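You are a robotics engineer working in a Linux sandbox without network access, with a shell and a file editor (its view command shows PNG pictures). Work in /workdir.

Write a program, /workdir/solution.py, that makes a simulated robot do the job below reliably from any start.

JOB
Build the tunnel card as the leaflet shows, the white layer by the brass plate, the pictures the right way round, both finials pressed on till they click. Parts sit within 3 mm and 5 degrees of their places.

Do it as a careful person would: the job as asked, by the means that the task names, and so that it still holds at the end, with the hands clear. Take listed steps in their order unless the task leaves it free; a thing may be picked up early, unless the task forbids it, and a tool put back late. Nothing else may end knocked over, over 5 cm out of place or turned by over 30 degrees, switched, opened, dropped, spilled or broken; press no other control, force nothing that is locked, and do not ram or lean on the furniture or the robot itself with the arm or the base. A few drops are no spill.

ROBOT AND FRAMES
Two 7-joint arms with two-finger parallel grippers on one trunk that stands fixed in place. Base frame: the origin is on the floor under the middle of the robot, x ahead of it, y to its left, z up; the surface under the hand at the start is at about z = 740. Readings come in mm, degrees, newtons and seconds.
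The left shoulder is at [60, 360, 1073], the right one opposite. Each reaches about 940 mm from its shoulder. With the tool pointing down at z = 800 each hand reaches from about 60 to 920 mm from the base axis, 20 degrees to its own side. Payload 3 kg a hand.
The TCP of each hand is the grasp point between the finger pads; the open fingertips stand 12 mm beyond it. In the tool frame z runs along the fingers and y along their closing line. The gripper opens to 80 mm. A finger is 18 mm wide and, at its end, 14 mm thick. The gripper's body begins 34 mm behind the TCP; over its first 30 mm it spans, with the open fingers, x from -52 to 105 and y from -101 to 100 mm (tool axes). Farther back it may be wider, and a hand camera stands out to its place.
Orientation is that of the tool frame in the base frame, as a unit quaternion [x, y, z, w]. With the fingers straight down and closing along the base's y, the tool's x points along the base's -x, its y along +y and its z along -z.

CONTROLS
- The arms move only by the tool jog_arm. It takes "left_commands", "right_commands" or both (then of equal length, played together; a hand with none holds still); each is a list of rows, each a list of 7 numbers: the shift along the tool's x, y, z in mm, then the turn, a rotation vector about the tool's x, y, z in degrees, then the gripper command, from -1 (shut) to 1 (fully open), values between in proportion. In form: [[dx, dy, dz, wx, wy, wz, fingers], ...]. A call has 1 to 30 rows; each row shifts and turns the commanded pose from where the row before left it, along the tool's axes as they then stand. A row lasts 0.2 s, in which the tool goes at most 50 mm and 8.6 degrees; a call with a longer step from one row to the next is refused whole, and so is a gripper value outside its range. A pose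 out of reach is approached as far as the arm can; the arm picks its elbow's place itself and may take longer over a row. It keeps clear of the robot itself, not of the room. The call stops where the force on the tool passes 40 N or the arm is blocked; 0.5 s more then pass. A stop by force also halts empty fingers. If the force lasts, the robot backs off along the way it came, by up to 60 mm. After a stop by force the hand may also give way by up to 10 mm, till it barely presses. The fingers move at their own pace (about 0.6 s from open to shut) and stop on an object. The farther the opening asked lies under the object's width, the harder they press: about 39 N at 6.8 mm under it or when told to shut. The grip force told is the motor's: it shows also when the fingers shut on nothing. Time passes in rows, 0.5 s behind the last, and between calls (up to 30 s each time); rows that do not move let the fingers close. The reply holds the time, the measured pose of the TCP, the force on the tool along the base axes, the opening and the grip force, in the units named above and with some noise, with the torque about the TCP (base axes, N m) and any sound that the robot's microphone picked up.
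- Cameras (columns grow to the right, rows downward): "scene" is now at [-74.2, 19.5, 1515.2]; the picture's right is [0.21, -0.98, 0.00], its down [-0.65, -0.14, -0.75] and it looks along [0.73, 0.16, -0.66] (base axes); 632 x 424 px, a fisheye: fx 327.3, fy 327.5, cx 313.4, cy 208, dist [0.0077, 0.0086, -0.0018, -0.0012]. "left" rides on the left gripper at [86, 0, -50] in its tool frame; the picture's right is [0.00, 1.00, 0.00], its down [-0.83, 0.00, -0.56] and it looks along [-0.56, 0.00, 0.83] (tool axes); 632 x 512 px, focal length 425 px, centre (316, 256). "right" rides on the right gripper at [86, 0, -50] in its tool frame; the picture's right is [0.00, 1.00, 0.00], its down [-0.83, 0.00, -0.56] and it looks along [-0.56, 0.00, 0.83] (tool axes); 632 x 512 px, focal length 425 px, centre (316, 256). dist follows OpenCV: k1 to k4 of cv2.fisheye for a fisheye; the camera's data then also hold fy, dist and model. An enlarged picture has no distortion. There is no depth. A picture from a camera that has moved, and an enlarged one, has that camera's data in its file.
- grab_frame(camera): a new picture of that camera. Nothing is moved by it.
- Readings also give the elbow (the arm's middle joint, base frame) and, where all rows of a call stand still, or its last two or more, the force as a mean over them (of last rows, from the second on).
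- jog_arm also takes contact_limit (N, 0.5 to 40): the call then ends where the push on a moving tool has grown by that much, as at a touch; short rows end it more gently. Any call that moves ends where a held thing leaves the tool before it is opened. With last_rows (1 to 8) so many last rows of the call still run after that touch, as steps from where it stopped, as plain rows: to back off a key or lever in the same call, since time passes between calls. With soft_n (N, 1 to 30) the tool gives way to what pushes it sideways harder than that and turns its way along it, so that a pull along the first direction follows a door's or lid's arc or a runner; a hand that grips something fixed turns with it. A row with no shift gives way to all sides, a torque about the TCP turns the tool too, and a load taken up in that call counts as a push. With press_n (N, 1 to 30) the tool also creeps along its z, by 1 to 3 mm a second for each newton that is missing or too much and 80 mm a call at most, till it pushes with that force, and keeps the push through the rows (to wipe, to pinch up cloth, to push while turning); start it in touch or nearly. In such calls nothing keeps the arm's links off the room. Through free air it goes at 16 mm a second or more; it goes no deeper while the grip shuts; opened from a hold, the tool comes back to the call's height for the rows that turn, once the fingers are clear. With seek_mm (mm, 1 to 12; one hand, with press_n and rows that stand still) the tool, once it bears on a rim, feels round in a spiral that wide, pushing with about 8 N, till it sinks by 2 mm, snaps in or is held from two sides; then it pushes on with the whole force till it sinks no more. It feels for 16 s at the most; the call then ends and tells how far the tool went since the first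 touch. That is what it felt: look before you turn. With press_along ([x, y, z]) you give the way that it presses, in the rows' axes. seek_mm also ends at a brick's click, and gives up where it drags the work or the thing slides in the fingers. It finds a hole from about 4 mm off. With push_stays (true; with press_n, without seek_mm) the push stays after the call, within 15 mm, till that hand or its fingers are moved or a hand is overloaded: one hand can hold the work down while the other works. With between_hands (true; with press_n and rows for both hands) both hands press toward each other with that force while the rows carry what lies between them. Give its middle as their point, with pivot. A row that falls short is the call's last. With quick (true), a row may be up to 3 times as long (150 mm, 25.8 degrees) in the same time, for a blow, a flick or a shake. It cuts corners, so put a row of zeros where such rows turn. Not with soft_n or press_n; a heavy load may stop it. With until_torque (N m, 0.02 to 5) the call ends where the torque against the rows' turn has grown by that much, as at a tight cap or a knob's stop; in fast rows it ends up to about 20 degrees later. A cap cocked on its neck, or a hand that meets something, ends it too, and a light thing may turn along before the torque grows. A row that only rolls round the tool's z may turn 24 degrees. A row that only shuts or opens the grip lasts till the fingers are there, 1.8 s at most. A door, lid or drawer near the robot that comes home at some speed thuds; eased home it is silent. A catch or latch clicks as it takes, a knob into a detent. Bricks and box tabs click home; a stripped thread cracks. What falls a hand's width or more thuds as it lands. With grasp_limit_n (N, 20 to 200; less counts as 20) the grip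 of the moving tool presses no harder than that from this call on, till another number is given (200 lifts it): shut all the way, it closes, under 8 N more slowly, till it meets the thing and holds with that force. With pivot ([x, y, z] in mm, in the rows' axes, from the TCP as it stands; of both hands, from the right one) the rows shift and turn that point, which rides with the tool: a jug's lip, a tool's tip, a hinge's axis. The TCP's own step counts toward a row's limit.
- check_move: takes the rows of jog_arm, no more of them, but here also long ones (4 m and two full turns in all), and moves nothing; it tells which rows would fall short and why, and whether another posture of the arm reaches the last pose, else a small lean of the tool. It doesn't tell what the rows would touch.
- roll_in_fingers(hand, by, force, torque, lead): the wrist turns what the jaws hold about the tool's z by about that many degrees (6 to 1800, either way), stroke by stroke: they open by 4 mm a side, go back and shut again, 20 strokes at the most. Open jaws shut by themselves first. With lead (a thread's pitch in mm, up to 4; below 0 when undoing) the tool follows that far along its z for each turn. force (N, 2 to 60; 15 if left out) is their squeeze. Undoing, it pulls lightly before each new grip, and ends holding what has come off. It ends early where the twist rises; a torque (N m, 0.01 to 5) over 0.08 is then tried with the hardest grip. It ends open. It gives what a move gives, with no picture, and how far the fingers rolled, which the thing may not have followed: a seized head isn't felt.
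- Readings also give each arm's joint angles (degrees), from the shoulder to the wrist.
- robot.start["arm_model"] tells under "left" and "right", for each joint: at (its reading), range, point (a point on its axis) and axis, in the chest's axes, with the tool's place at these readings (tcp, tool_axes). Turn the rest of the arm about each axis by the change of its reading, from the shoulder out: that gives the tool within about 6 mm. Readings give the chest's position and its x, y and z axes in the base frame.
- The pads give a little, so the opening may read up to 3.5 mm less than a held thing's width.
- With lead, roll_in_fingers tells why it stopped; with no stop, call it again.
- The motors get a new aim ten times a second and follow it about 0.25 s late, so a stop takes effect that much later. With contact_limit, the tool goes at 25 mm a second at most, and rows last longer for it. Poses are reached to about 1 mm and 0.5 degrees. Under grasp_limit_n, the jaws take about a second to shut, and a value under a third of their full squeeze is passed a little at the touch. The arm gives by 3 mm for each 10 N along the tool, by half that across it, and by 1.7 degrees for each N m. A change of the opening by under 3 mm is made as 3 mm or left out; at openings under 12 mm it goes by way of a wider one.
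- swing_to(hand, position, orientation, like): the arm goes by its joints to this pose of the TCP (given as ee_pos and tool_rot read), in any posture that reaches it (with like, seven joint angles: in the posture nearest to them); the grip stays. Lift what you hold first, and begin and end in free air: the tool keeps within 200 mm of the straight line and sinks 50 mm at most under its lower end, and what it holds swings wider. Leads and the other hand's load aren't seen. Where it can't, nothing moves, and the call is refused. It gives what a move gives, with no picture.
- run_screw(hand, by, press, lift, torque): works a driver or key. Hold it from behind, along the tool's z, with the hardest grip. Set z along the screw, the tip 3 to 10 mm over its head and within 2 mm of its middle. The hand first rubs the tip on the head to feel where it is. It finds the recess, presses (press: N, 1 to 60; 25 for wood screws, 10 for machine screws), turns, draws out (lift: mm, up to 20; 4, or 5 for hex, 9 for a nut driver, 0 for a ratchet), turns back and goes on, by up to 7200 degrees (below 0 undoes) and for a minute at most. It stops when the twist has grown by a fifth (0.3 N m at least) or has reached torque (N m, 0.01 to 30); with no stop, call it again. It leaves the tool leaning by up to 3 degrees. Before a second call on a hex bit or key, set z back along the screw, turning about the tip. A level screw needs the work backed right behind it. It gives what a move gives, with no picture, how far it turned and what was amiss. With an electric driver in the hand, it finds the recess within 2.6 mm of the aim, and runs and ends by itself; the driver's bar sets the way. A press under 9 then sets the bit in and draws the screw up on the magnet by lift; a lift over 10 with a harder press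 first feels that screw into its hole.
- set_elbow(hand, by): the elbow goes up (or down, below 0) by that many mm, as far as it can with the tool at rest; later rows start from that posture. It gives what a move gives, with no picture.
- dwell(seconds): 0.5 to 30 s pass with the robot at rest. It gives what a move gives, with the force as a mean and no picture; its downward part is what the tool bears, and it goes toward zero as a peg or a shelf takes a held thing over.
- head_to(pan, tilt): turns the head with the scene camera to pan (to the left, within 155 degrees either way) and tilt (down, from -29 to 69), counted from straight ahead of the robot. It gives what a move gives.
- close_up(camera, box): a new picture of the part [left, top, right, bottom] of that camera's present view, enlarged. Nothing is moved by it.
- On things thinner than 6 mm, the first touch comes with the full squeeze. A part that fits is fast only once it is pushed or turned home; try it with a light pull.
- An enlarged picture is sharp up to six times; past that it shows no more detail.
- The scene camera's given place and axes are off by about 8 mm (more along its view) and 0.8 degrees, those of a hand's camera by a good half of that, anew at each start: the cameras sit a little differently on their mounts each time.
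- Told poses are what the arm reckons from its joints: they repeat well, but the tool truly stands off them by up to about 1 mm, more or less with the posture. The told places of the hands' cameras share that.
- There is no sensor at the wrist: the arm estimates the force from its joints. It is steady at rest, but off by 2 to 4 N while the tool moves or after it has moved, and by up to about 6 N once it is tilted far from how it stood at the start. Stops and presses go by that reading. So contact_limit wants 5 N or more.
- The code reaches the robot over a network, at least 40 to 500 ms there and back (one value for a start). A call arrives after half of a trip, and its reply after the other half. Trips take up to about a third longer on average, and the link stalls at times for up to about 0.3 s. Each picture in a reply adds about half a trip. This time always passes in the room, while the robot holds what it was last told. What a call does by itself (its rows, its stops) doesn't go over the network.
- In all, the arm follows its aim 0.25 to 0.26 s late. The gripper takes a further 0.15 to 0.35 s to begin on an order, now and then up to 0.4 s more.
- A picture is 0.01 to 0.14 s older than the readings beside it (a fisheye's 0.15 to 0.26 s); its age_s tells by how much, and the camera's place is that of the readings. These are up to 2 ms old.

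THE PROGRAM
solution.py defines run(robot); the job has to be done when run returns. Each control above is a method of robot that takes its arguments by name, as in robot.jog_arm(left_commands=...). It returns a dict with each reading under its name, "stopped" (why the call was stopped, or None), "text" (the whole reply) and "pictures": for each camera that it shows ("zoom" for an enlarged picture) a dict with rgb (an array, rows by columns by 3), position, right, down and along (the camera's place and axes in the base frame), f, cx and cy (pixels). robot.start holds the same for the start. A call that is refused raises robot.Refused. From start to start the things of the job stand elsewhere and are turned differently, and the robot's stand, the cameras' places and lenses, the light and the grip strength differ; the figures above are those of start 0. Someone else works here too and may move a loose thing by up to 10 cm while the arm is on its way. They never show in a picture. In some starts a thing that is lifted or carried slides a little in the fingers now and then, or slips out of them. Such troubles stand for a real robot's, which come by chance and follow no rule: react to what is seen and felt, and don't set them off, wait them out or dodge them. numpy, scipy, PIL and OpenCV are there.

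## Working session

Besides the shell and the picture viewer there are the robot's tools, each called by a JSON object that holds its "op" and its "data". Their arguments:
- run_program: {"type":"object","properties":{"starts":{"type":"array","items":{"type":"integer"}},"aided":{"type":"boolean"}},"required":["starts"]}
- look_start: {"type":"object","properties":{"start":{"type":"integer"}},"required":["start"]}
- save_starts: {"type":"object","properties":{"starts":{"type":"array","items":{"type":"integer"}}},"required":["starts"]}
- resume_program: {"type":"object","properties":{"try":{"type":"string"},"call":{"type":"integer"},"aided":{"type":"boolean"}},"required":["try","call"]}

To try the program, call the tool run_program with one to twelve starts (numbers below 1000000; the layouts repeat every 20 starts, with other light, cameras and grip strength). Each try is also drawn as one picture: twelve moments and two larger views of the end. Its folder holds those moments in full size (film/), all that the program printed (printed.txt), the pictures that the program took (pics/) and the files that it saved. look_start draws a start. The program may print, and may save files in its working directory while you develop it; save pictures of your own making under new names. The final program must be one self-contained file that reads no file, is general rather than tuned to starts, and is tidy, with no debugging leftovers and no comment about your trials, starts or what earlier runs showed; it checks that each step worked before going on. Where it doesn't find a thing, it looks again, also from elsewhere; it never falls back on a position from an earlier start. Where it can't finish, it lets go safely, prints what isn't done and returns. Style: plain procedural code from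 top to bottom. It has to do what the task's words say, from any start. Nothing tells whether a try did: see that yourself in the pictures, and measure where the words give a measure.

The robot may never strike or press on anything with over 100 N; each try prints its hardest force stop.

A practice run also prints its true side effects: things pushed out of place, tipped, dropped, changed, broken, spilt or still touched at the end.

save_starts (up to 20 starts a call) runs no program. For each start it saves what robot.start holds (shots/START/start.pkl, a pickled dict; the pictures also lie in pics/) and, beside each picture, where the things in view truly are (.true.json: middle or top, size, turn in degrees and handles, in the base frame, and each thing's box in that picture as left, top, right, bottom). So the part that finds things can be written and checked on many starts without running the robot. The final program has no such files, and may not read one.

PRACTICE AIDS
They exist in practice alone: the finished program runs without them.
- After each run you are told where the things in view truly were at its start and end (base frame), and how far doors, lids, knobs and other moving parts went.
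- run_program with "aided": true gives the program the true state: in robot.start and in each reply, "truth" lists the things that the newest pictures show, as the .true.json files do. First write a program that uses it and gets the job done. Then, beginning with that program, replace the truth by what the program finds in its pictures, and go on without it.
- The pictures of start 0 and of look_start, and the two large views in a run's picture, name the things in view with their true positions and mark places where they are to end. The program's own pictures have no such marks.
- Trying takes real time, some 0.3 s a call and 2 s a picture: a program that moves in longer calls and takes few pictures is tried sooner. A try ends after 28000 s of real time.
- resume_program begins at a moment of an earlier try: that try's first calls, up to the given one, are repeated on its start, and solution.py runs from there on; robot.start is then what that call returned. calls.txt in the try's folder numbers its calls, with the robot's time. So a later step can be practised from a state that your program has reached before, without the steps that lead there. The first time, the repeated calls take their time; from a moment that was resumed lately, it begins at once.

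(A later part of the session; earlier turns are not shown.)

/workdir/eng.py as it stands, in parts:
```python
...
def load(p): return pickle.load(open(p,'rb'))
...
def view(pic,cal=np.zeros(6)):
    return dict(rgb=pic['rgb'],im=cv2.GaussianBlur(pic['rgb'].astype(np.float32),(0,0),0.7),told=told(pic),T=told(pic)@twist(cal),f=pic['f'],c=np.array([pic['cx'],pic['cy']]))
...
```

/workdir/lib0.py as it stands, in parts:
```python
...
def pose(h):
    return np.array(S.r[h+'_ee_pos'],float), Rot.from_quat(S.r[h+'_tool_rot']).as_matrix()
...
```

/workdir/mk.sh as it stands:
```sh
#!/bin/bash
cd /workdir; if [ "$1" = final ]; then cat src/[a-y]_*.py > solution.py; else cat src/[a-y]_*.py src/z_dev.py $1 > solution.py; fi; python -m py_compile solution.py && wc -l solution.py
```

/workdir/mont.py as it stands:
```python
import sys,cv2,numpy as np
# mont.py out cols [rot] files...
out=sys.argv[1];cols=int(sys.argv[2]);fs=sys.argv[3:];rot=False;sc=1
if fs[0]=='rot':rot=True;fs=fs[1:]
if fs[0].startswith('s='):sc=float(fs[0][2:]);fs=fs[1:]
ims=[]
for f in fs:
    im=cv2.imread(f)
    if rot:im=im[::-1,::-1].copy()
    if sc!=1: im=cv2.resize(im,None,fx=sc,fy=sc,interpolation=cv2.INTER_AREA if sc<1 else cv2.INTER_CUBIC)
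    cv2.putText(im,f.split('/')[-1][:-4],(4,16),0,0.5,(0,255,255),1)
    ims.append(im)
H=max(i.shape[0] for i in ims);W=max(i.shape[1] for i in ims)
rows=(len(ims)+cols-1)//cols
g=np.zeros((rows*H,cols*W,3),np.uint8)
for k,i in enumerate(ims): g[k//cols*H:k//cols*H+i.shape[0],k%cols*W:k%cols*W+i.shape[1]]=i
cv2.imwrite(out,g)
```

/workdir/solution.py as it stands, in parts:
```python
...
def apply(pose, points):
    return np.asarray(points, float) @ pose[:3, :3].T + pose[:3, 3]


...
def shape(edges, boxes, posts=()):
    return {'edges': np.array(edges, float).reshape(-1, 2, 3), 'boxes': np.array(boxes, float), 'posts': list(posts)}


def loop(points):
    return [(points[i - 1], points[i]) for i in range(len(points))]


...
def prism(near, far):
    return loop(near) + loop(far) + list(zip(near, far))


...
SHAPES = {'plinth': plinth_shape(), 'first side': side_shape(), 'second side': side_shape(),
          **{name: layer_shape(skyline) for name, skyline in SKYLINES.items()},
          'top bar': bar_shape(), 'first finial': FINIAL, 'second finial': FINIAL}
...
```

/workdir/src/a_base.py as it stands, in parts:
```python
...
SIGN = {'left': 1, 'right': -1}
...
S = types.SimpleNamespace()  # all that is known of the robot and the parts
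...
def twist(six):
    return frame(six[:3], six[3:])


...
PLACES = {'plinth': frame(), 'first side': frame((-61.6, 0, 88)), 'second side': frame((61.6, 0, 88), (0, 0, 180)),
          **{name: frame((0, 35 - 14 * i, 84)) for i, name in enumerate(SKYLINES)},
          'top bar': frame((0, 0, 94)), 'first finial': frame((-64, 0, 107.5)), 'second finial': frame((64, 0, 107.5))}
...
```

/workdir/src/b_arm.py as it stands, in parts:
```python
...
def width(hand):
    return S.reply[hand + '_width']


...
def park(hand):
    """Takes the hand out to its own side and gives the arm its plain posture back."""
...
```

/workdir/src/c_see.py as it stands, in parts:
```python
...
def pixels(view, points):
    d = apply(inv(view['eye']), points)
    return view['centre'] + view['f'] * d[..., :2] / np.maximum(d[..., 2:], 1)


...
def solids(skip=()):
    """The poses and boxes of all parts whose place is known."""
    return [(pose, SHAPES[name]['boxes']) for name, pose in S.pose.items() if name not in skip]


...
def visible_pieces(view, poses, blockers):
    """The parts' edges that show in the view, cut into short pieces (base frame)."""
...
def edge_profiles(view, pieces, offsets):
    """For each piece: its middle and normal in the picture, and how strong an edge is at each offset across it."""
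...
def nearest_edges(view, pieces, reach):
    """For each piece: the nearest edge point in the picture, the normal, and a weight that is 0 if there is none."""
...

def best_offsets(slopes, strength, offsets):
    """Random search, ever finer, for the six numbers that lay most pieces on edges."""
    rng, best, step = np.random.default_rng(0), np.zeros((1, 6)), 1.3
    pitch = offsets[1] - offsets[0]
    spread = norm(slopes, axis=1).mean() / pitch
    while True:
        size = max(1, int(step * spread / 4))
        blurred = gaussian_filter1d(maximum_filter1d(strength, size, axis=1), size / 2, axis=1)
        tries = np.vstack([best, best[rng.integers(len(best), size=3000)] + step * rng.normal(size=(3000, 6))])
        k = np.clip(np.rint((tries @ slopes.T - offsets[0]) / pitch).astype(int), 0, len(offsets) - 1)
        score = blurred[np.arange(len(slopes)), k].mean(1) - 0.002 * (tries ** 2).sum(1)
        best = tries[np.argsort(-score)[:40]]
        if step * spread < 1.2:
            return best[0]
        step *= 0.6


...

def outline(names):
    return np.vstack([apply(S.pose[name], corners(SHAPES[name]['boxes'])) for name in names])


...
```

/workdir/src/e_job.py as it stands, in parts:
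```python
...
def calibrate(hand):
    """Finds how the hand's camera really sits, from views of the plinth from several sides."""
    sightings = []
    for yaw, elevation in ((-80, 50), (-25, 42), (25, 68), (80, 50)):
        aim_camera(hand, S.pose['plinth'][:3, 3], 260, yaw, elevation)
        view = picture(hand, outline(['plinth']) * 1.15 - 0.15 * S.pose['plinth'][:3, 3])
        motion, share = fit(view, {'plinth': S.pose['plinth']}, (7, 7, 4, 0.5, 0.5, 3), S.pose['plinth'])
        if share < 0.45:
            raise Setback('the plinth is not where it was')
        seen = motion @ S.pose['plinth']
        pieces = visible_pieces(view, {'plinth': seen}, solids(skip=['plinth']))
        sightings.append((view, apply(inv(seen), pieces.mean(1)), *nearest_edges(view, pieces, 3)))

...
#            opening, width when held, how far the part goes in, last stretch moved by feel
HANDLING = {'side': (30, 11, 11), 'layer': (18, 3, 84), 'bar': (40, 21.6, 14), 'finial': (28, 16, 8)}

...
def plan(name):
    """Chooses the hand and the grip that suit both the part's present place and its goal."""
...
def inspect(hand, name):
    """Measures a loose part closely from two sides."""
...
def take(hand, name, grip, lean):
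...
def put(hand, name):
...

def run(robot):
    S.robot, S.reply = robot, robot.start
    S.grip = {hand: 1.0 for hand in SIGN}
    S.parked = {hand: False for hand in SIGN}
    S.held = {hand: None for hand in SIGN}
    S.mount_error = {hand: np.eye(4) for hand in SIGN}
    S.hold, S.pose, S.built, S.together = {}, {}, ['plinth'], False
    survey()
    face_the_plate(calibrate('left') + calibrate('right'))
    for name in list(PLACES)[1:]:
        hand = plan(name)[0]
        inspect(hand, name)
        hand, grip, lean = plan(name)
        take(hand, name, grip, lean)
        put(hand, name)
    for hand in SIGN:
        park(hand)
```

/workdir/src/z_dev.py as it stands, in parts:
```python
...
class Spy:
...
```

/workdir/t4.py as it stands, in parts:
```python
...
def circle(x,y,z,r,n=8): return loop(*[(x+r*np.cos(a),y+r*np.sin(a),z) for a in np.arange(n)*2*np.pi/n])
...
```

```bash
cd /workdir && cut -c1-260 runs/009_start0/printed.txt | head -130
```

```text
truth {'plinth': [681.0, 23.0, 760.0, 0.0, 0.0, -28.0], 'yellow layer': [670.0, 209.0, 833.0, 0.0, 0.0, -88.0], 'purple layer': [795.0, 213.0, 833.0, 0.0, 0.0, -88.0], 'red layer': [584.0, 202.0, 833.0, 0.0, 0.0, -87.0], 'blue layer': [710.0, 209.0, 833.0, 0.0
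    v5 c13 plinth share 1.00/92 d [-5.36 -6.65 -3.86  0.08  0.09  0.22] vs truth [-6.5 -2.3 -3.9] 0.0s
    v6 c15 plinth share 0.99/96 d [ 1.84 -7.79 -3.08  0.    0.46  0.16] vs truth [-0.6 -6.6 -3.1] 0.0s
    v7 c17 plinth share 0.96/77 d [ 4.02 -3.75 -5.48  0.01  0.23  0.19] vs truth [ 3.2 -4.1 -5.5] 0.0s
    v8 c19 plinth share 0.99/93 d [ 4.7   3.62 -4.12 -0.1   0.18  0.21] vs truth [ 7.2  2.2 -4.1] 0.0s
calib left [-7.01 -1.1  -0.7   6.88 -2.45 -6.34 -0.26 -0.39  0.57] [[ 0.08  0.07  0.1   0.06  0.03  0.02]
 [-0.02 -0.61 -0.06 -0.09  0.04  0.03]
 [-0.05  0.12  0.03 -0.03 -0.02  0.  ]
 [ 0.01  0.09 -0.08  0.04 -0.06 -0.09]]
    v9 c23 plinth share 0.97/98 d [-4.36  0.41 -1.53 -0.11  0.26  0.99] vs truth [-3.4  3.5 -1.5] 0.0s
    v10 c25 plinth share 0.96/99 d [-3.37 -3.23 -2.16 -0.1   0.22  1.04] vs truth [-4.3 -0.2 -2.2] 0.0s
    v11 c27 plinth share 1.00/105 d [-0.63 -4.4  -0.34  0.06  0.15  1.  ] vs truth [-2.4 -2.5 -0.3] 0.0s
    v12 c29 plinth share 0.98/96 d [ 3.1  -2.72 -1.34  0.04 -0.11  1.02] vs truth [ 1.7 -2.8 -1.3] 0.0s
calib right [-1.96  3.48 -0.36  1.39  3.14  1.44 -0.19 -0.23  0.29] [[-0.07  0.02 -0.03 -0.03  0.05  0.04]
 [ 0.14  0.05  0.1  -0.06 -0.02 -0.02]
 [-0.09 -0.03 -0.24  0.07 -0.06 -0.03]
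 [ 0.04 -0.03  0.13  0.02  0.03  0.02]]
plate 52 1.0
plate 52 0.98
plate -52 2.25
plate -52 1.62
plate -52 1.64
plan first side 2.0 right [   0.    0.   -6. -122.  122.   11.] 0
    v13 c31 first side share 0.90/107 d [ 0.02 -2.78  0.27 -0.   -0.   -0.7 ] vs truth [-0.3  0.4  0.3] 0.0s
    v14 c33 first side share 0.96/193 d [-0.07 -0.15 -0.02 -0.04  0.06 -0.1 ] vs truth [-0.4  0.5  0.3] 0.1s
plan first side 2.0 right [   0.    0.   -6. -122.  122.   11.] 0
    v15 c36 first side share 0.90/94 d [ 0.22 -0.02  0.42 -0.09 -0.04  0.12] vs truth [-0.4  0.3  0.7] 0.0s
    v16 c41 first side share 0.93/74 d [-0.17 -0.08 -0.03  0.12 -0.25 -0.14] vs truth [-0.3  0.5  1.6] 0.0s
    v17 c43 first side share 0.87/71 d [-0.19 -0.05 -0.25 -0.16 -0.06  0.19] vs truth [ 0.2 -0.5  1.8] 0.0s
    v17 c43 plinth share 0.97/35 d [ 0.44  0.07 -0.05 -0.    0.01  0.02] vs truth [ 0.1  0.5 -0. ] 0.0s
  hover [-0.23 -0.53 -0.13  0.19 -0.07  0.1 ]
  hover [ 0.53  0.84  0.07 -0.34 -0.28  0.08]
  short 0.3 None [1.8, 0.1, 3.5]
    v18 c49 plinth share 1.00/45 d [-0.65 -0.12 -0.14 -0.01  0.01  0.29] vs truth [ 0.5  0.7 -0.2] 0.0s
    v18 c49 first side share 0.91/86 d [-0.1  -0.2   0.36 -0.11  0.06 -0.11] vs truth [-0.4 -0.3  0.9] 0.0s
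  placed first side [-0.1  -0.2   0.36 -0.11  0.06 -0.11]
plan second side 5.1 right [  0.   0.  -6. 127. 127.  -0.] 0
    v19 c51 second side share 0.90/108 d [ 4.88  4.    0.56 -0.03 -0.02  0.51] vs truth [0.1 0.6 0.6] 0.0s
    v20 c53 second side share 0.93/188 d [ 0.07  0.23 -0.01 -0.03  0.05 -0.07] vs truth [0.4 0.5 0.6] 0.1s
plan second side 6.5 right [  0.   0.  -6. 127. 127.  -0.] 0
    v21 c56 second side share 0.90/91 d [-0.29 -0.69  0.42 -0.06 -0.04 -0.01] vs truth [-0.4  0.7  1. ] 0.0s
    v22 c61 second side share 0.93/75 d [ 0.39 -0.84  0.31 -0.66 -0.45 -0.15] vs truth [-0.4  0.8  1.7] 0.0s
    v23 c63 second side share 0.91/65 d [-0.31  0.89 -0.31 -0.05  0.19  0.18] vs truth [0.5 1.  1.7] 0.0s
    v23 c63 plinth+ share 0.97/80 d [-0.51 -0.24  0.19  0.01  0.01 -0.03] vs truth [-0.1  0.7  0. ] 0.0s
  hover [ 0.17 -0.26  0.24 -0.04  0.13 -0.53]
  hover [ 0.08 -0.1  -0.56  0.12  0.17 -0.02]
  short 0.6 None [0.9, 0.0, 3.0]
    v24 c69 plinth+ share 0.99/149 d [ 0.04 -0.32  0.16  0.    0.01  0.03] vs truth [-0.2  0.4  0.2] 0.1s
    v24 c69 second side share 0.98/85 d [-0.32  0.05  0.21  0.01  0.05  0.01] vs truth [-0.1  0.1  1. ] 0.0s
  placed second side [-0.32  0.05  0.21  0.01  0.05  0.01]
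plan yellow layer 3.0 left [  0.   0.  -3.   0. 180.   0.] 0
    v25 c72 yellow layer share 0.93/71 d [ 1.89 -1.06 -0.18 -0.1  -0.   -0.74] vs truth [ 0.7  0.7 -0.2] 0.0s
    v26 c74 yellow layer share 0.96/50 d [-0.18  0.01  0.2  -0.23  0.01  0.09] vs truth [0.7 0.9 0. ] 0.0s
plan yellow layer 0.0 left [  0.   0.  -3.   0. 180.   0.] 0
    v27 c77 yellow layer share 0.96/55 d [ 0.57  0.17  0.04  0.09 -0.01  0.03] vs truth [0.9 0.4 0.1] 0.0s
    v28 c82 yellow layer share 0.86/35 d [-1.38  0.28  1.69  0.17 -1.24  0.25] vs truth [ 0.7 -1.1 -1.6] 0.0s
    v29 c84 yellow layer share 0.97/32 d [ 0.38 -0.03  0.47 -0.21  1.6   0.29] vs truth [ 2.  -0.4 -1.9] 0.0s
    v29 c84 plinth++ share 0.91/194 d [ 0.24  0.93  0.03  0.    0.03 -0.64] vs truth [0.4 1.2 0.2] 0.1s
  hover [-0.05 -0.34  0.3  -0.19  0.24  0.23]
  hover [-0.1  -0.03 -0.59  0.14 -0.15  0.34]
  short 0.3 None [1.0, -0.1, 1.3]
    v30 c90 plinth++ share 0.96/250 d [-0.03  0.25  0.03  0.    0.04 -0.06] vs truth [0.5 1.4 0.2] 0.1s
    v30 c90 yellow layer share 0.94/31 d [-0.03  0.23  0.73  0.1  -0.05 -0.1 ] vs truth [0.1 0.5 1. ] 0.0s
  placed yellow layer [-0.03  0.23  0.73  0.1  -0.05 -0.1 ]
plan purple layer 0.0 left [  0.   0.  -3.   0. 180.   0.] 0
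    v31 c92 purple layer share 0.70/132 d [ 1.05 -0.56 -0.22 -0.1   0.01 -0.64] vs truth [ 0.6  0.  -0.2] 0.1s
    v32 c94 purple layer share 0.82/125 d [-0.17  0.25 -0.05 -1.07 -0.   -0.01] vs truth [ 0.8  0.2 -0.3] 0.0s
plan purple layer 0.0 left [  0.   0.  -3.   0. 180.   0.] 0
    v33 c97 purple layer share 0.86/84 d [0.53 0.04 0.15 0.59 0.03 0.02] vs truth [ 0.9 -0.3 -0.1] 0.0s
    v34 c102 purple layer share 0.92/52 d [-2.07  0.31  1.5   0.15 -1.11  0.51] vs truth [ 0.7 -1.7 -0.5] 0.0s
    v35 c104 purple layer share 0.83/47 d [ 0.15 -0.22  0.86 -0.18  1.98  0.17] vs truth [ 2.  -0.8 -1.9] 0.0s
    v35 c104 plinth+++ share 0.96/214 d [-0.03  0.22  0.07 -0.01  0.02 -0.03] vs truth [0.6 1.6 0.3] 0.1s
  hover [-0.12 -0.14  0.79 -0.09  0.25 -0.05]
  hover [-0.16 -0.05 -0.7   0.21 -0.02 -0.05]
  short 0.3 None [1.2, 0.6, 0.6]
    v36 c110 plinth+++ share 0.92/279 d [ 0.03  0.26 -0.07 -0.    0.04  0.02] vs truth [0.8 1.8 0.2] 0.1s
    v36 c110 purple layer share 0.93/61 d [-0.08 -0.16  1.07 -0.12 -0.07 -0.04] vs truth [-0.3  1.2  1.3] 0.0s
  placed purple layer [-0.08 -0.16  1.07 -0.12 -0.07 -0.04]
plan red layer 0.0 left [  0.   0.  -3.   0. 180.   0.] 0
    v37 c112 red layer share 0.77/125 d [-1.23  0.73 -0.2  -0.11  0.01 -1.02] vs truth [ 0.8  0.7 -0.2] 0.1s
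    v38 c114 red layer share 0.76/146 d [-0.09  0.06  0.01 -0.06  0.01  0.02] vs truth [ 0.8  0.8 -0.2] 0.1s
plan red layer 0.0 left [  0.   0.  -3.   0. 180.   0.] 0
    v39 c117 red layer share 0.92/84 d [ 0.48  0.22 -0.11 -0.18  0.06  0.01] vs truth [ 1.   0.3 -0.3] 0.0s
    v40 c122 red layer share 0.67/61 d [-2.    0.66  0.68  0.36  0.56  0.62] vs truth [-0.2 -1.1 -1.5] 0.1s
    v41 c124 red layer share 0.71/55 d [ 0.22 -0.18  0.56 -0.28  0.23 -0.31] vs truth [ 1.8  0.4 -1.6] 0.0s
    v41 c124 plinth++++ share 0.94/250 d [ 0.05 -0.11 -0.1   0.    0.02  0.04] vs truth [0.7 1.7 0.1] 0.1s
  hover [ 0.3   0.45 -0.34  0.14 -0.28  0.38]
  hover [ 0.01 -0.05 -0.06 -0.22  0.22 -0.09]
  short -0.2 None [1.9, -0.1, 1.2]
    v42 c130 plinth++++ share 0.88/331 d [ 0.46  0.1  -0.02 -0.    0.02 -0.18] vs truth [1.2 1.6 0.1] 0.1s
    v42 c130 red layer share 1.00/57 d [ 0.04  0.33  0.33 -1.38 -0.03 -0.09] vs truth [0.9 0.9 0.4] 0.0s
  placed red layer [ 0.04  0.33  0.33 -1.38 -0.03 -0.09]
plan blue layer 0.0 left [  0.   0.  -3.   0. 180.   0.] 0
    v43 c132 blue layer share 0.71/137 d [ 1.18  1.41 -0.4  -0.89  0.08 -0.02] vs truth [ 1.1  0.3 -0.4] 0.1s
    v44 c134 blue layer share 0.73/144 d [-0.08  0.02 -0.1  -0.26  0.    0.11] vs truth [ 1.1  0.4 -0.5] 0.1s
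plan blue layer 0.0 left [  0.   0.  -3.   0. 180.   0.] 0
    v45 c137 blue layer share 0.92/86 d [ 0.58 -0.05  0.08  0.7   0.02 -0.26] vs truth [ 1.  -0.2 -0.4] 0.0s
    v46 c142 blue layer share 0.63/60 d [-0.2   0.83 -0.56  0.27  0.16  0.69] vs truth [ 0.6 -0.4  0.2] 0.0s
    v47 c144 blue layer share 0.72/60 d [ 1.02  0.07 -1.07 -0.06 -0.03 -0.44] vs truth [0.7 1.  0.7] 0.0s
    v47 c144 plinth+++++ share 0.90/291 d [-0.59  0.06 -0.07 -0.01  0.01  0.4 ] vs truth [0.7 1.9 0. ] 0.1s
  hover [-0.07  0.45  0.29 -0.2  -0.09  0.22]
  hover [ 0.37 -0.16 -0.    0.19  0.24  0.22]
  short 0.1 None [-0.7, -1.1, 0.9]
    v48 c150 plinth+++++ share 0.91/365 d [ 0.47 -0.2   0.04 -0.01  0.02 -0.28] vs truth [1.  1.5 0.1] 0.2s
    v48 c150 blue layer share 0.95/58 d [ 0.02 -0.37  0.45  0.01  0.01 -0.27] vs truth [ 0.9 -0.2  0.5] 0.0s
  placed blue layer [ 0.02 -0.37  0.45  0.01  0.01 -0.27]
plan green layer 0.0 left [  0.   0.  -3.   0. 180.   0.] 0
    v49 c152 green layer share 0.69/134 d [-1.88 -0.63 -0.3  -0.69  0.07 -0.7 ] vs truth [ 0.4  0.7 -0.3] 0.1s
    v50 c154 green layer share 0.73/146 d [-0.05  0.23 -0.06 -0.34 -0.01  0.02] vs truth [ 0.7  0.7 -0.4] 0.1s
plan green layer 0.0 left [  0.   0.  -3.   0. 180.   0.] 0
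    v51 c157 green layer share 0.87/82 d [ 0.2  -0.15  0.07  0.65  0.05 -0.09] vs truth [ 0.5  0.5 -0.3] 0.0s
    v52 c162 green layer share 0.76/67 d [-1.5   0.74  0.    0.03  0.17  0.57] vs truth [ 0.5 -0.3  0.4] 0.0s
    v53 c164 green layer share 0.79/63 d [ 0.01  0.2   0.12  0.08  0.08 -0.01] vs truth [0.8 1.2 0.5] 0.0s
    v53 c164 plinth++++++ share 0.92/339 d [ 0.09  0.02 -0.01 -0.01  0.01 -0.03] vs truth [1.1 1.5 0.1] 0.1s
  hover [ 0.05 -0.82 -0.61  0.05  0.39  0.1 ]
  hover [-0.37  0.56  0.3  -0.14 -0.25  0.1 ]
  short 0.2 None [0.2, -1.0, 0.7]
    v54 c170 plinth++++++ share 0.93/421 d [-0.1   0.16  0.05 -0.    0.01  0.04] vs truth [1.1 1.7 0.1] 0.2s
    v54 c170 green layer share 0.90/51 d [-0.12  0.11  0.81 -0.01 -0.1   0.12] vs truth [0.6 1.1 0.9] 0.0s
  placed green layer [-0.12  0.11  0.81 -0.01 -0.1   0.12]
plan white layer 0.0 left [  0.   0.  -3.   0. 180.   0.] 0
    v55 c172 white layer share 0.86/120 d [ 2.29 -3.76 -0.27  4.73  0.05 -0.99] vs truth [-3.2  0.1 -0.3] 0.0s
    v56 c174 white layer share 0.85/130 d [-0.11 -0.02 -0.01 -0.1  -0.    0.09] vs truth [-3.3  0.2 -0.3] 0.1s
plan white layer 0.0 left [  0.   0.  -3.   0. 180.   0.] 0
    v57 c177 white layer share 0.91/94 d [ 0.37  0.17  0.04  0.71  0.02 -0.05] vs truth [-3.1 -0.1 -0.2] 0.0s
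    [stopped] stopped in row 4 (left hand): the force on the tool changed by as much as was asked; the commanded pose now lies on the row's line, as far along as the tool got t 381.6
Traceback (most recent call last):
  File "solution.py", line 760, in run
    try: _run(Spy(robot))
         ~~~~^^^^^^^^^^^^
```

View /workdir/runs/009_start0/film.png

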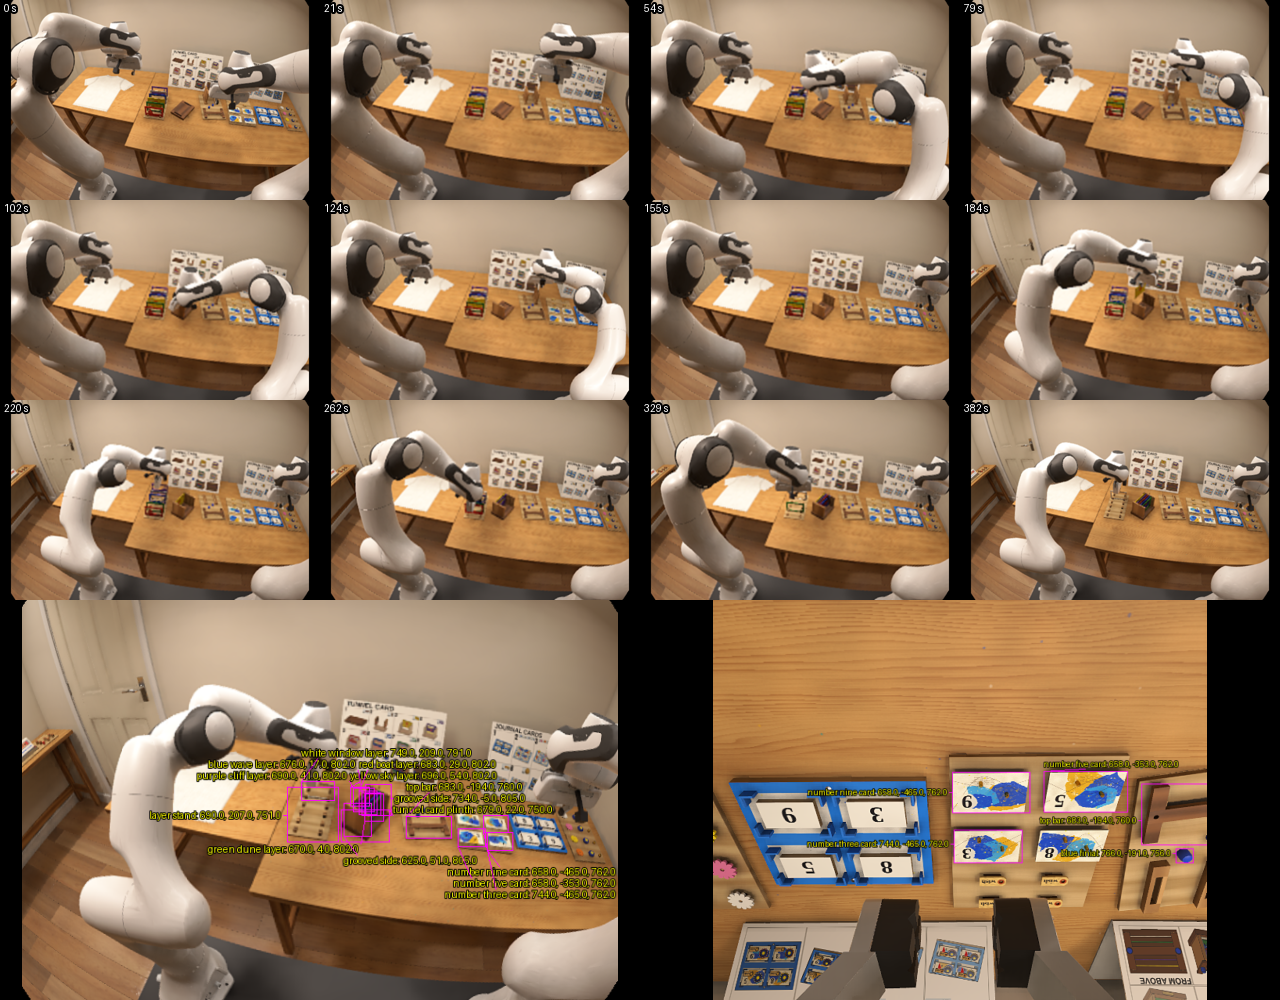

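```bash
cd /workdir && R=runs/009_start0 && python mont.py v/m.png 4 rot s=0.62 $R/o0{15,16,17,18,27,28,29,30,45,46,47,48}.jpg
```

```text
(no output)
```

View /workdir/v/m.png

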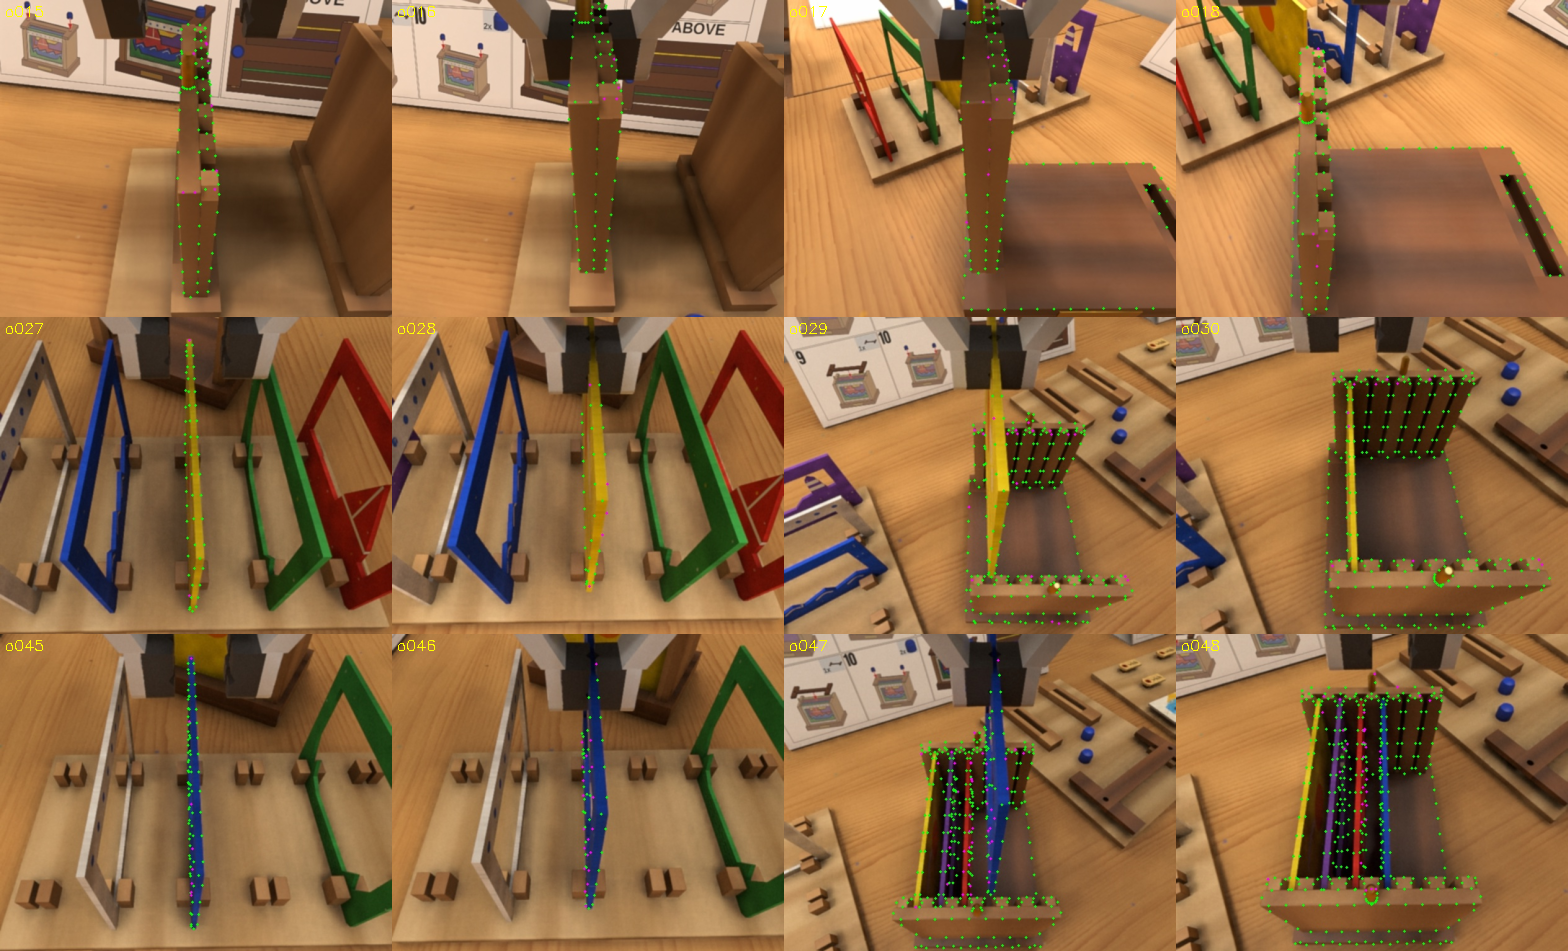

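```bash
cd /workdir && sed -n '70,92p;168,182p' runs/009_start0/calls.txt | cut -c1-170
python - <<'E'
import re
p='/workdir/src/e_job.py';s=open(p).read()
s=s.replace("'layer': (18, 3, 84)","'layer': (30, 3, 84)")
s=s.replace("for yaw, elevation in ((-80, 50), (-25, 42), (25, 68), (80, 50)):","for yaw, elevation, distance in ((-80, 52, 200), (-30, 42, 330), (25, 68, 190), (80, 52, 300)):")
s=s.replace("S.pose['plinth'][:3, 3], 260, yaw, elevation)","S.pose['plinth'][:3, 3], distance, yaw, elevation)")
open(p,'w').write(s)
p='/workdir/src/z_dev.py';s=open(p).read()
s=s.replace("def run(robot):\n    try: _run(Spy(robot))","""def resumed(robot, built, cal):
    S.robot, S.reply = robot, robot.start
    S.grip = {hand: width(hand) / 40 - 1 for hand in SIGN}
    S.parked = {hand: False for hand in SIGN}
    S.held = {hand: None for hand in SIGN}
    S.mount_error = {h: twist(np.array(c)) for h, c in cal.items()}
    S.hold, S.together = {}, False
    S.built = list(PLACES)[:built]
def run(robot):
    try: _run(Spy(robot))""")
open(p,'w').write(s)
open('/workdir/src/r1.py','w').write('''
def _run(robot):
    robot.start = dict(robot.start); s0 = pickle.load(open('/workdir/shots/0/start.pkl','rb'))
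    print('arm_model' in robot.start); robot.start.setdefault('arm_model', s0['arm_model'])
    resumed(robot, 8, {'left': [6.88,-2.45,-6.34,-0.26,-0.39,0.57], 'right': [1.39,3.14,1.44,-0.19,-0.23,0.29]})
    S.pose = pickle.load(open('/workdir/runs/009_start0/v054.pkl','rb'))['poses']
    for name in list(PLACES)[8:]:
        hand = plan(name)[0]
        inspect(hand, name)
        hand, grip, lean = plan(name)
        take(hand, name, grip, lean)
        put(hand, name)
    for hand in SIGN:
        park(hand)
''')
E
./mk.sh src/r1.py
```

```text
70 155.4 s jog_arm
71 158.8 s jog_arm
72 159.3 s close_up
73 162.6 s jog_arm
74 163.0 s close_up
75 165.8 s jog_arm
76 170.2 s jog_arm
77 170.6 s close_up
78 172.3 s jog_arm
79 174.5 s jog_arm
80 176.7 s jog_arm
81 178.7 s jog_arm
82 179.2 s close_up
83 183.3 s jog_arm
84 183.7 s close_up
85 185.9 s jog_arm
86 187.5 s jog_arm
87 192.5 s jog_arm
88 194.4 s jog_arm
89 196.5 s jog_arm
90 197.0 s close_up
91 200.2 s jog_arm
92 200.7 s close_up
168 360.3 s jog_arm
169 362.3 s jog_arm
170 362.8 s close_up
171 366.4 s jog_arm
172 366.9 s close_up
173 370.3 s jog_arm
174 370.8 s close_up
175 373.1 s jog_arm
176 377.5 s jog_arm
177 378.0 s close_up
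178 379.7 s jog_arm
179 381.6 s jog_arm
784 solution.py
```

{"op": "resume_program", "data": {"try": "009_start0", "call": 170, "aided": true}}

```text
start 0: the program ran to its end; ended at 458 s after 44 calls; force stops 0; side effects: none; picture: runs/010_start0/film.png
truly, at the start (base frame, mm): tunnel card plinth middle [680.0, 22.0, 750.0], turned -28.0 degrees; yellow sky layer middle [668.0, 206.0, 791.0], turned -88.0 degrees; purple cliff layer middle [794.0, 212.0, 791.0], turned -88.0 degrees; red boat layer middle [584.0, 203.0, 791.0], turned -88.0 degrees; blue wave layer middle [710.0, 208.0, 791.0], turned -88.0 degrees; green dune layer middle [628.0, 205.0, 791.0], turned -88.0 degrees; white window layer middle [750.0, 210.0, 791.0], turned -88.0 degrees; grooved side middle [821.0, -132.0, 806.0], turned -81.0 degrees; grooved side middle [833.0, -211.0, 806.0], turned -81.0 degrees; top bar middle [683.0, -194.0, 760.0], turned -81.0 degrees; blue finial middle [736.0, -162.0, 756.0], turned -81.0 degrees; blue finial middle [766.0, -191.0, 756.0], turned 79.0 degrees; number five card middle [658.0, -353.0, 762.0], turned -90.0 degrees; frame rest middle [760.0, -182.0, 750.0], turned -81.0 degrees; number eight card middle [744.0, -353.0, 762.0], turned -90.0 degrees; layer stand middle [689.0, 207.0, 751.0], turned -88.0 degrees
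truly, at the end (base frame, mm): tunnel card plinth middle [679.0, 22.0, 750.0], turned -27.0 degrees; yellow sky layer middle [696.0, 54.0, 802.0], turned -27.0 degrees; purple cliff layer middle [690.0, 41.0, 802.0], turned -27.0 degrees; red boat layer middle [683.0, 29.0, 802.0], turned -27.0 degrees; blue wave layer middle [676.0, 17.0, 802.0], turned -28.0 degrees; green dune layer middle [670.0, 4.0, 802.0], turned -27.0 degrees; white window layer middle [663.0, -8.0, 802.0], turned -28.0 degrees; grooved side middle [625.0, 51.0, 805.0], turned -27.0 degrees; grooved side middle [734.0, -6.0, 805.0], turned 153.0 degrees; top bar middle [679.0, 22.0, 851.0], turned -27.0 degrees; blue finial middle [736.0, -162.0, 756.0], turned -81.0 degrees; blue finial middle [766.0, -191.0, 756.0], turned 79.0 degrees; frame rest middle [760.0, -182.0, 750.0], turned -81.0 degrees; number five card middle [658.0, -353.0, 762.0], turned -90.0 degrees; number eight card middle [744.0, -353.0, 762.0], turned -90.0 degrees; wish tag middle [812.0, -364.0, 758.0], turned -90.0 degrees
-0.5   0.02  0.74  0.03 -0.04] vs truth [-3.4 -0.  -0.2] 0.0s
    v4 c13 white layer share 0.93/60 d [-1.96  0.32  1.36  0.18  0.35  0.37] vs truth [-0.  -1.3 -0.9] 0.0s
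    v5 c15 white layer share 0.91/57 d [ 0.49  0.16 -0.17 -0.21  0.21 -0.26] vs truth [ 1.  -0.1 -0.7] 0.0s
    v5 c15 plinth+++++++ share 0.91/388 d [ 0.06  0.34 -0.08 -0.    0.    0.13] vs truth [ 1.3  1.8 -0. ] 0.1s
  hover [-0.13 -0.4  -0.3  -0.23  0.    0.18]
  hover [-0.23 -0.46 -0.49  0.11 -0.39  0.18]
  short 1.4 None [1.2, 0.2, 1.8]
    v6 c21 plinth+++++++ share 0.91/477 d [-0.25 -0.07  0.09 -0.    0.   -0.16] vs truth [1.1 1.8 0.1] 0.2s
    v6 c21 white layer share 0.98/56 d [-0.02 -0.23  0.39  0.17 -0.04 -0.34] vs truth [0.9 0.6 0.5] 0.0s
  placed white layer [-0.02 -0.23  0.39  0.17 -0.04 -0.34]
plan top bar 3.0 right [  0.   0.   4.   0. 180.   0.] 0
    v7 c24 top bar share 0.76/127 d [ 0.78 -0.89 -0.04 -0.01  0.05  0.05] vs truth [-0.5 -0.  -0. ] 0.0s
    v8 c26 top bar share 0.74/118 d [ 0.22  0.3  -0.11  0.   -0.02 -0.01] vs truth [-0.1 -0.2 -0.1] 0.0s
plan top bar 0.0 right [  0.   0.   4.   0. 180.   0.] 0
    v9 c29 top bar share 0.71/113 d [-0.32 -0.67 -0.36  0.07 -0.12 -0.01] vs truth [-0.8  0.  -0.5] 0.0s
    v10 c34 top bar share 0.83/82 d [ 0.5   0.11 -0.55  0.21 -0.07 -0.07] vs truth [0.5 0.3 0.4] 0.0s
    v11 c36 top bar share 0.85/82 d [-0.21 -0.1  -0.47 -0.06 -0.07 -0.03] vs truth [0.1 1.  0.3] 0.0s
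    v11 c36 plinth++++++++ share 0.97/95 d [-0.8  -1.7  -0.12  0.   -0.02  0.62] vs truth [-0.4  0.7 -0. ] 0.1s
  hover [-0.33 -0.52  0.06 -0.23  0.07 -0.08]
  hover [ 0.11  0.64  0.26  0.49  0.01 -0.08]
  short 0.9 None [1.1, -0.3, 4.9]
    v12 c42 plinth++++++++ share 0.89/232 d [-0.21  0.07  0.03  0.    0.    0.17] vs truth [-0.6  0.8 -0. ] 0.1s
    v12 c42 top bar share 0.84/114 d [ 0.11 -0.54 -0.04  0.05 -0.25  0.19] vs truth [-0.4  0.2 -0.5] 0.0s
  placed top bar [ 0.11 -0.54 -0.04  0.05 -0.25  0.19]
plan first finial 0.0 right [  0.   0.   2.   0. 180.   0.] 0
    v13 c44 first finial share 0.29/38 d [-5.11  2.26  1.26  0.    0.    0.  ] vs truth [-0.1  0.9  1.3] 0.0s
Traceback (most recent call last):
  File "solution.py", line 768, in run
    try: _run(Spy(robot))
         ~~~~^^^^^^^^^^^^
  File "solution.py", line 779, in _run
    inspect(hand, name)
    ~~~~~~~^^^^^^^^^^^^
  File "solution.py", line 608, in inspect
    raise Setback(f'the {name} is not where it was')
<run_path>.Setback: the first finial is not where it was
end t 457.1 real 488 calls 44
```

```bash
cd /workdir && R=runs/010_start0 && python mont.py v/m.png 3 rot s=0.8 $R/o0{07,09,10,11,12,13}.jpg
```

```text
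(no output)
```

View /workdir/v/m.png

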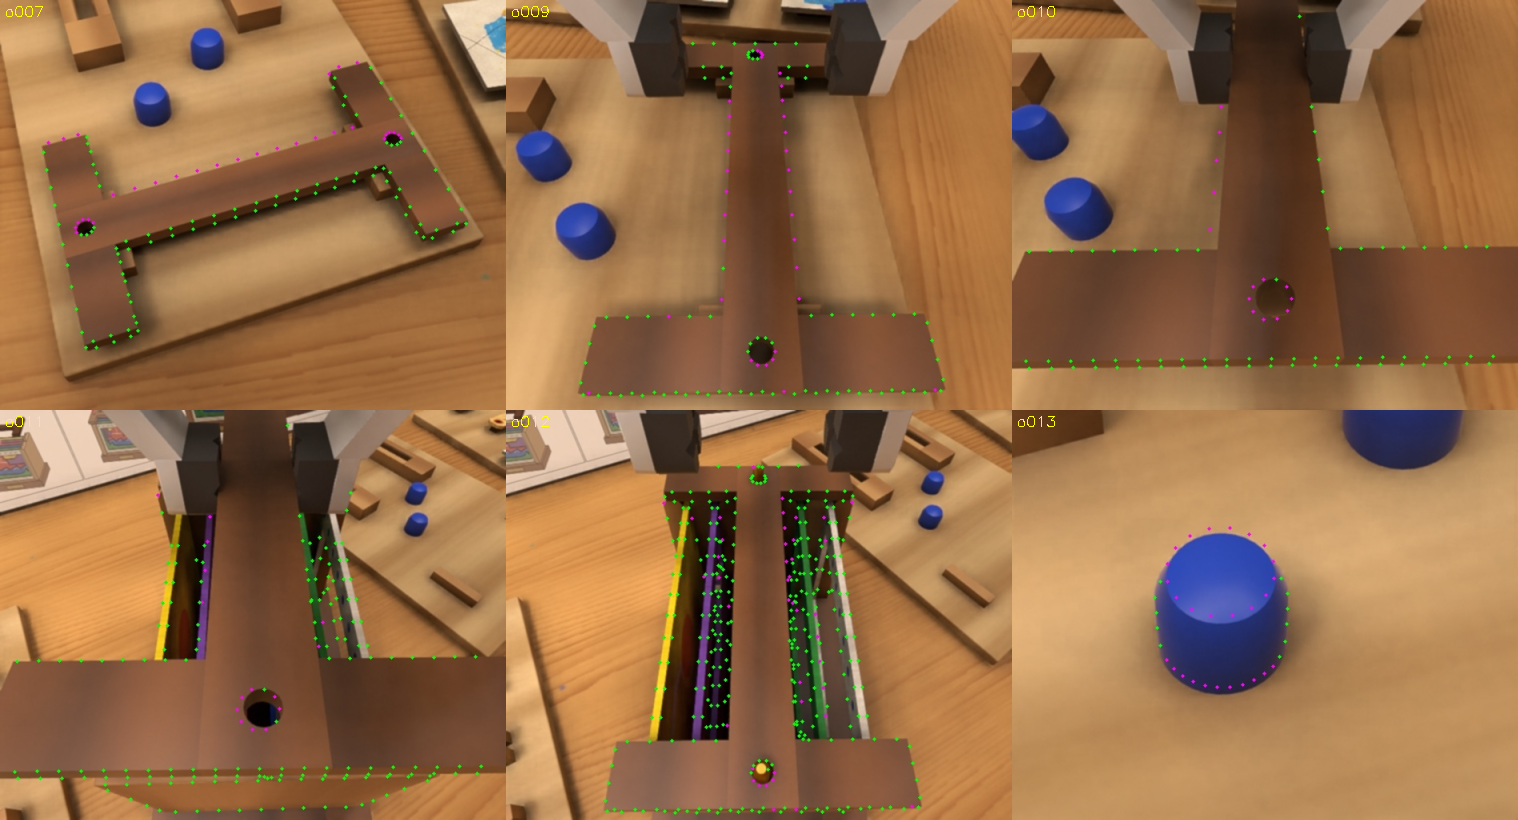

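```bash
cd /workdir && python - <<'E'
p='/workdir/src/c_see.py';s=open(p).read()
a=s.index("def best_offsets");b=s.index("def outline(")
s=s[:a]+'''def best_change(x, step, slopes, strength, offsets):
    """Random search, ever finer, for the change of x that lays most pieces on edges."""
    rng, best = np.random.default_rng(0), np.zeros((1, 6))
    pitch = offsets[1] - offsets[0]
    spread = norm(slopes, axis=1).mean() / pitch
    while True:
        size = max(1, int(step * spread / 4))
        blurred = gaussian_filter1d(maximum_filter1d(strength, size, axis=1), size / 2, axis=1)
        tries = np.vstack([best, best[rng.integers(len(best), size=3000)] + step * rng.normal(size=(3000, 6))])
        k = np.clip(np.rint((tries @ slopes.T - offsets[0]) / pitch).astype(int), 0, len(offsets) - 1)
        score = blurred[np.arange(len(slopes)), k].mean(1) - 0.002 * ((x + tries) ** 2).sum(1)
        best = tries[np.argsort(-score)[:40]]
        if step * spread < 1.2:
            return best[0]
        step *= 0.6


def fit(view, poses, sigma, about):
    """Moves the parts together till their edges match the view.

    sigma tells how far they may be off along and round the axes of the frame `about`.
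    Returns the motion and the share of their edges that the picture then bears out.
    """
    blockers, x = solids(skip=poses), np.zeros(6)

    def motion(x):
        return about @ twist(x * sigma) @ inv(about)

    for step, reach in ((1.3, 3), (0.6, 3), (0.3, 3), (0, 6), (0, 3), (0, 3)):
        pieces = visible_pieces(view, {name: motion(x) @ pose for name, pose in poses.items()}, blockers)
        if len(pieces) < 8:
            return np.eye(4), 0.0
        points, normals, weights = nearest_edges(view, pieces, reach)
        middles = pixels(view, pieces).mean(1)
        nudged = [pixels(view, apply(motion(x + 0.01 * d) @ inv(motion(x)), pieces)).mean(1) for d in np.eye(6)]
        slopes = ((np.array(nudged) - middles) * normals).sum(2).T / 0.01
        if step:
            offsets = np.arange(-120, 121) * max(0.5, step * norm(slopes, axis=1).mean() / 50)
            contrast = edge_profiles(view, pieces, offsets)[2]
            x = x + best_change(x, step, slopes, contrast / (contrast + 0.15), offsets)
            continue
        gaps = ((points - middles) * normals).sum(1)
        for _ in range(4):
            trust = weights / (1 + (4 * gaps / reach) ** 2) * min(1, 40 / len(gaps))
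            change = np.linalg.solve(slopes.T * trust @ slopes + np.eye(6), slopes.T * trust @ gaps - x)
            x, gaps = x + change, gaps - slopes @ change
    return motion(x), float(np.mean((weights > 0) & (np.abs(gaps) < 1.5)))


'''+s[b:]
open(p,'w').write(s)
E
./mk.sh final; cat > off.py <<'E'
import pickle,importlib,sys,numpy as np,cv2
import solution as s
from solution import *
np.set_printoptions(precision=2,suppress=True,linewidth=200)
def V(run,n):
    import glob
    v=pickle.load(open(glob.glob(f'/workdir/runs/{run:03d}_*/v{n:03d}.pkl')[0],'rb'));v['image']=v['image'].astype(np.float32);S.pose=dict(v['poses']);return v
def overlay(v,poses):
    im=np.clip(v['image'],0,255).astype(np.uint8)[:,:,::-1].copy();pieces=visible_pieces(v,poses,solids(skip=poses))
    if len(pieces):
        pts,nn,w=nearest_edges(v,pieces,3);uv=pixels(v,pieces).mean(1);ok=(w>0)&(abs(((pts-uv)*nn).sum(1))<1.5)
        for p,o in zip(uv,ok): cv2.circle(im,(int(p[0]),int(p[1])),2,(0,255,0) if o else (255,0,255),-1)
    return im
E
cat > t9.py <<'E'
from off import *
def bar(w,D,hr):
    half = [(-73, -D), (-55, -D), (-55, -w), (55, -w), (55, -D), (73, -D)]
    rim = half + [(-x, -y) for x, y in half]
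    edges = prism([(x, y, 0) for x, y in rim], [(x, y, -6) for x, y in rim])
    for x, z in itertools.product((-64, 64), (0, -6)):
        edges += loop([(x + hr * math.cos(a), hr * math.sin(a), z) for a in np.arange(10) * math.pi / 5])
    return shape(edges, [(-73, 73, -w, w, -6, 0), (-73, -55, -D, D, -6, 0), (55, 73, -D, D, -6, 0)])
for d in [(9,44,3.1),(9.3,44,3.1),(9.5,44,3.2),(10,44,3.3),(9,44,3.3),(9,44.3,3.2)]:
    SHAPES['top bar']=bar(*d);o=[]
    for n in (7,8,9,10,11,12):
        v=V(10,n);T=S.pose['top bar'];o.append(fit(v,{'top bar':T},np.array((2,2,1,.5,.5,1)),T)[1])
    print(d,np.array(o))
for d in [(6.5,3.5,13.5),(6.5,3.5,15),(6.5,2.5,13.5),(6.5,3.5,14),(6.5,3,13),(6.4,3,14)]:
    SHAPES['first finial']=shape([], [(-5.5, 5.5, -5.5, 5.5, -13, -1)], [(0, 0, [(d[0], 0), (8, -d[1]), (8, -d[2])])])
    v=V(10,13);T=S.pose['first finial'];m,sh=fit(v,{'first finial':T},np.array((5,5,5,0,0,0)),T);print(d,sh,(m@T)[:3,3])
E
python t9.py
```

```text
699 solution.py
(9, 44, 3.1) [0.7  0.68 0.73 0.79 0.82 0.75]
(9.3, 44, 3.1) [0.71 0.69 0.73 0.81 0.78 0.75]
(9.5, 44, 3.2) [0.87 0.87 0.77 0.81 0.83 0.75]
(10, 44, 3.3) [1.   0.97 0.97 0.98 0.94 0.97]
(9, 44, 3.3) [0.71 0.66 0.76 0.84 0.8  0.71]
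(9, 44.3, 3.2) [0.72 0.7  0.74 0.78 0.8  0.72]
(6.5, 3.5, 13.5) 0.9473684210526315 [ 734.53 -160.95  764.3 ]
(6.5, 3.5, 15) 0.5277777777777778 [ 738.89 -161.53  758.43]
(6.5, 2.5, 13.5) 0.9473684210526315 [ 734.52 -160.95  764.32]
(6.5, 3.5, 14) 0.7631578947368421 [ 736.05 -161.15  762.22]
(6.5, 3, 13) 0.8157894736842105 [ 733.02 -160.74  766.43]
(6.4, 3, 14) 0.6842105263157895 [ 735.61 -161.09  763.01]
```

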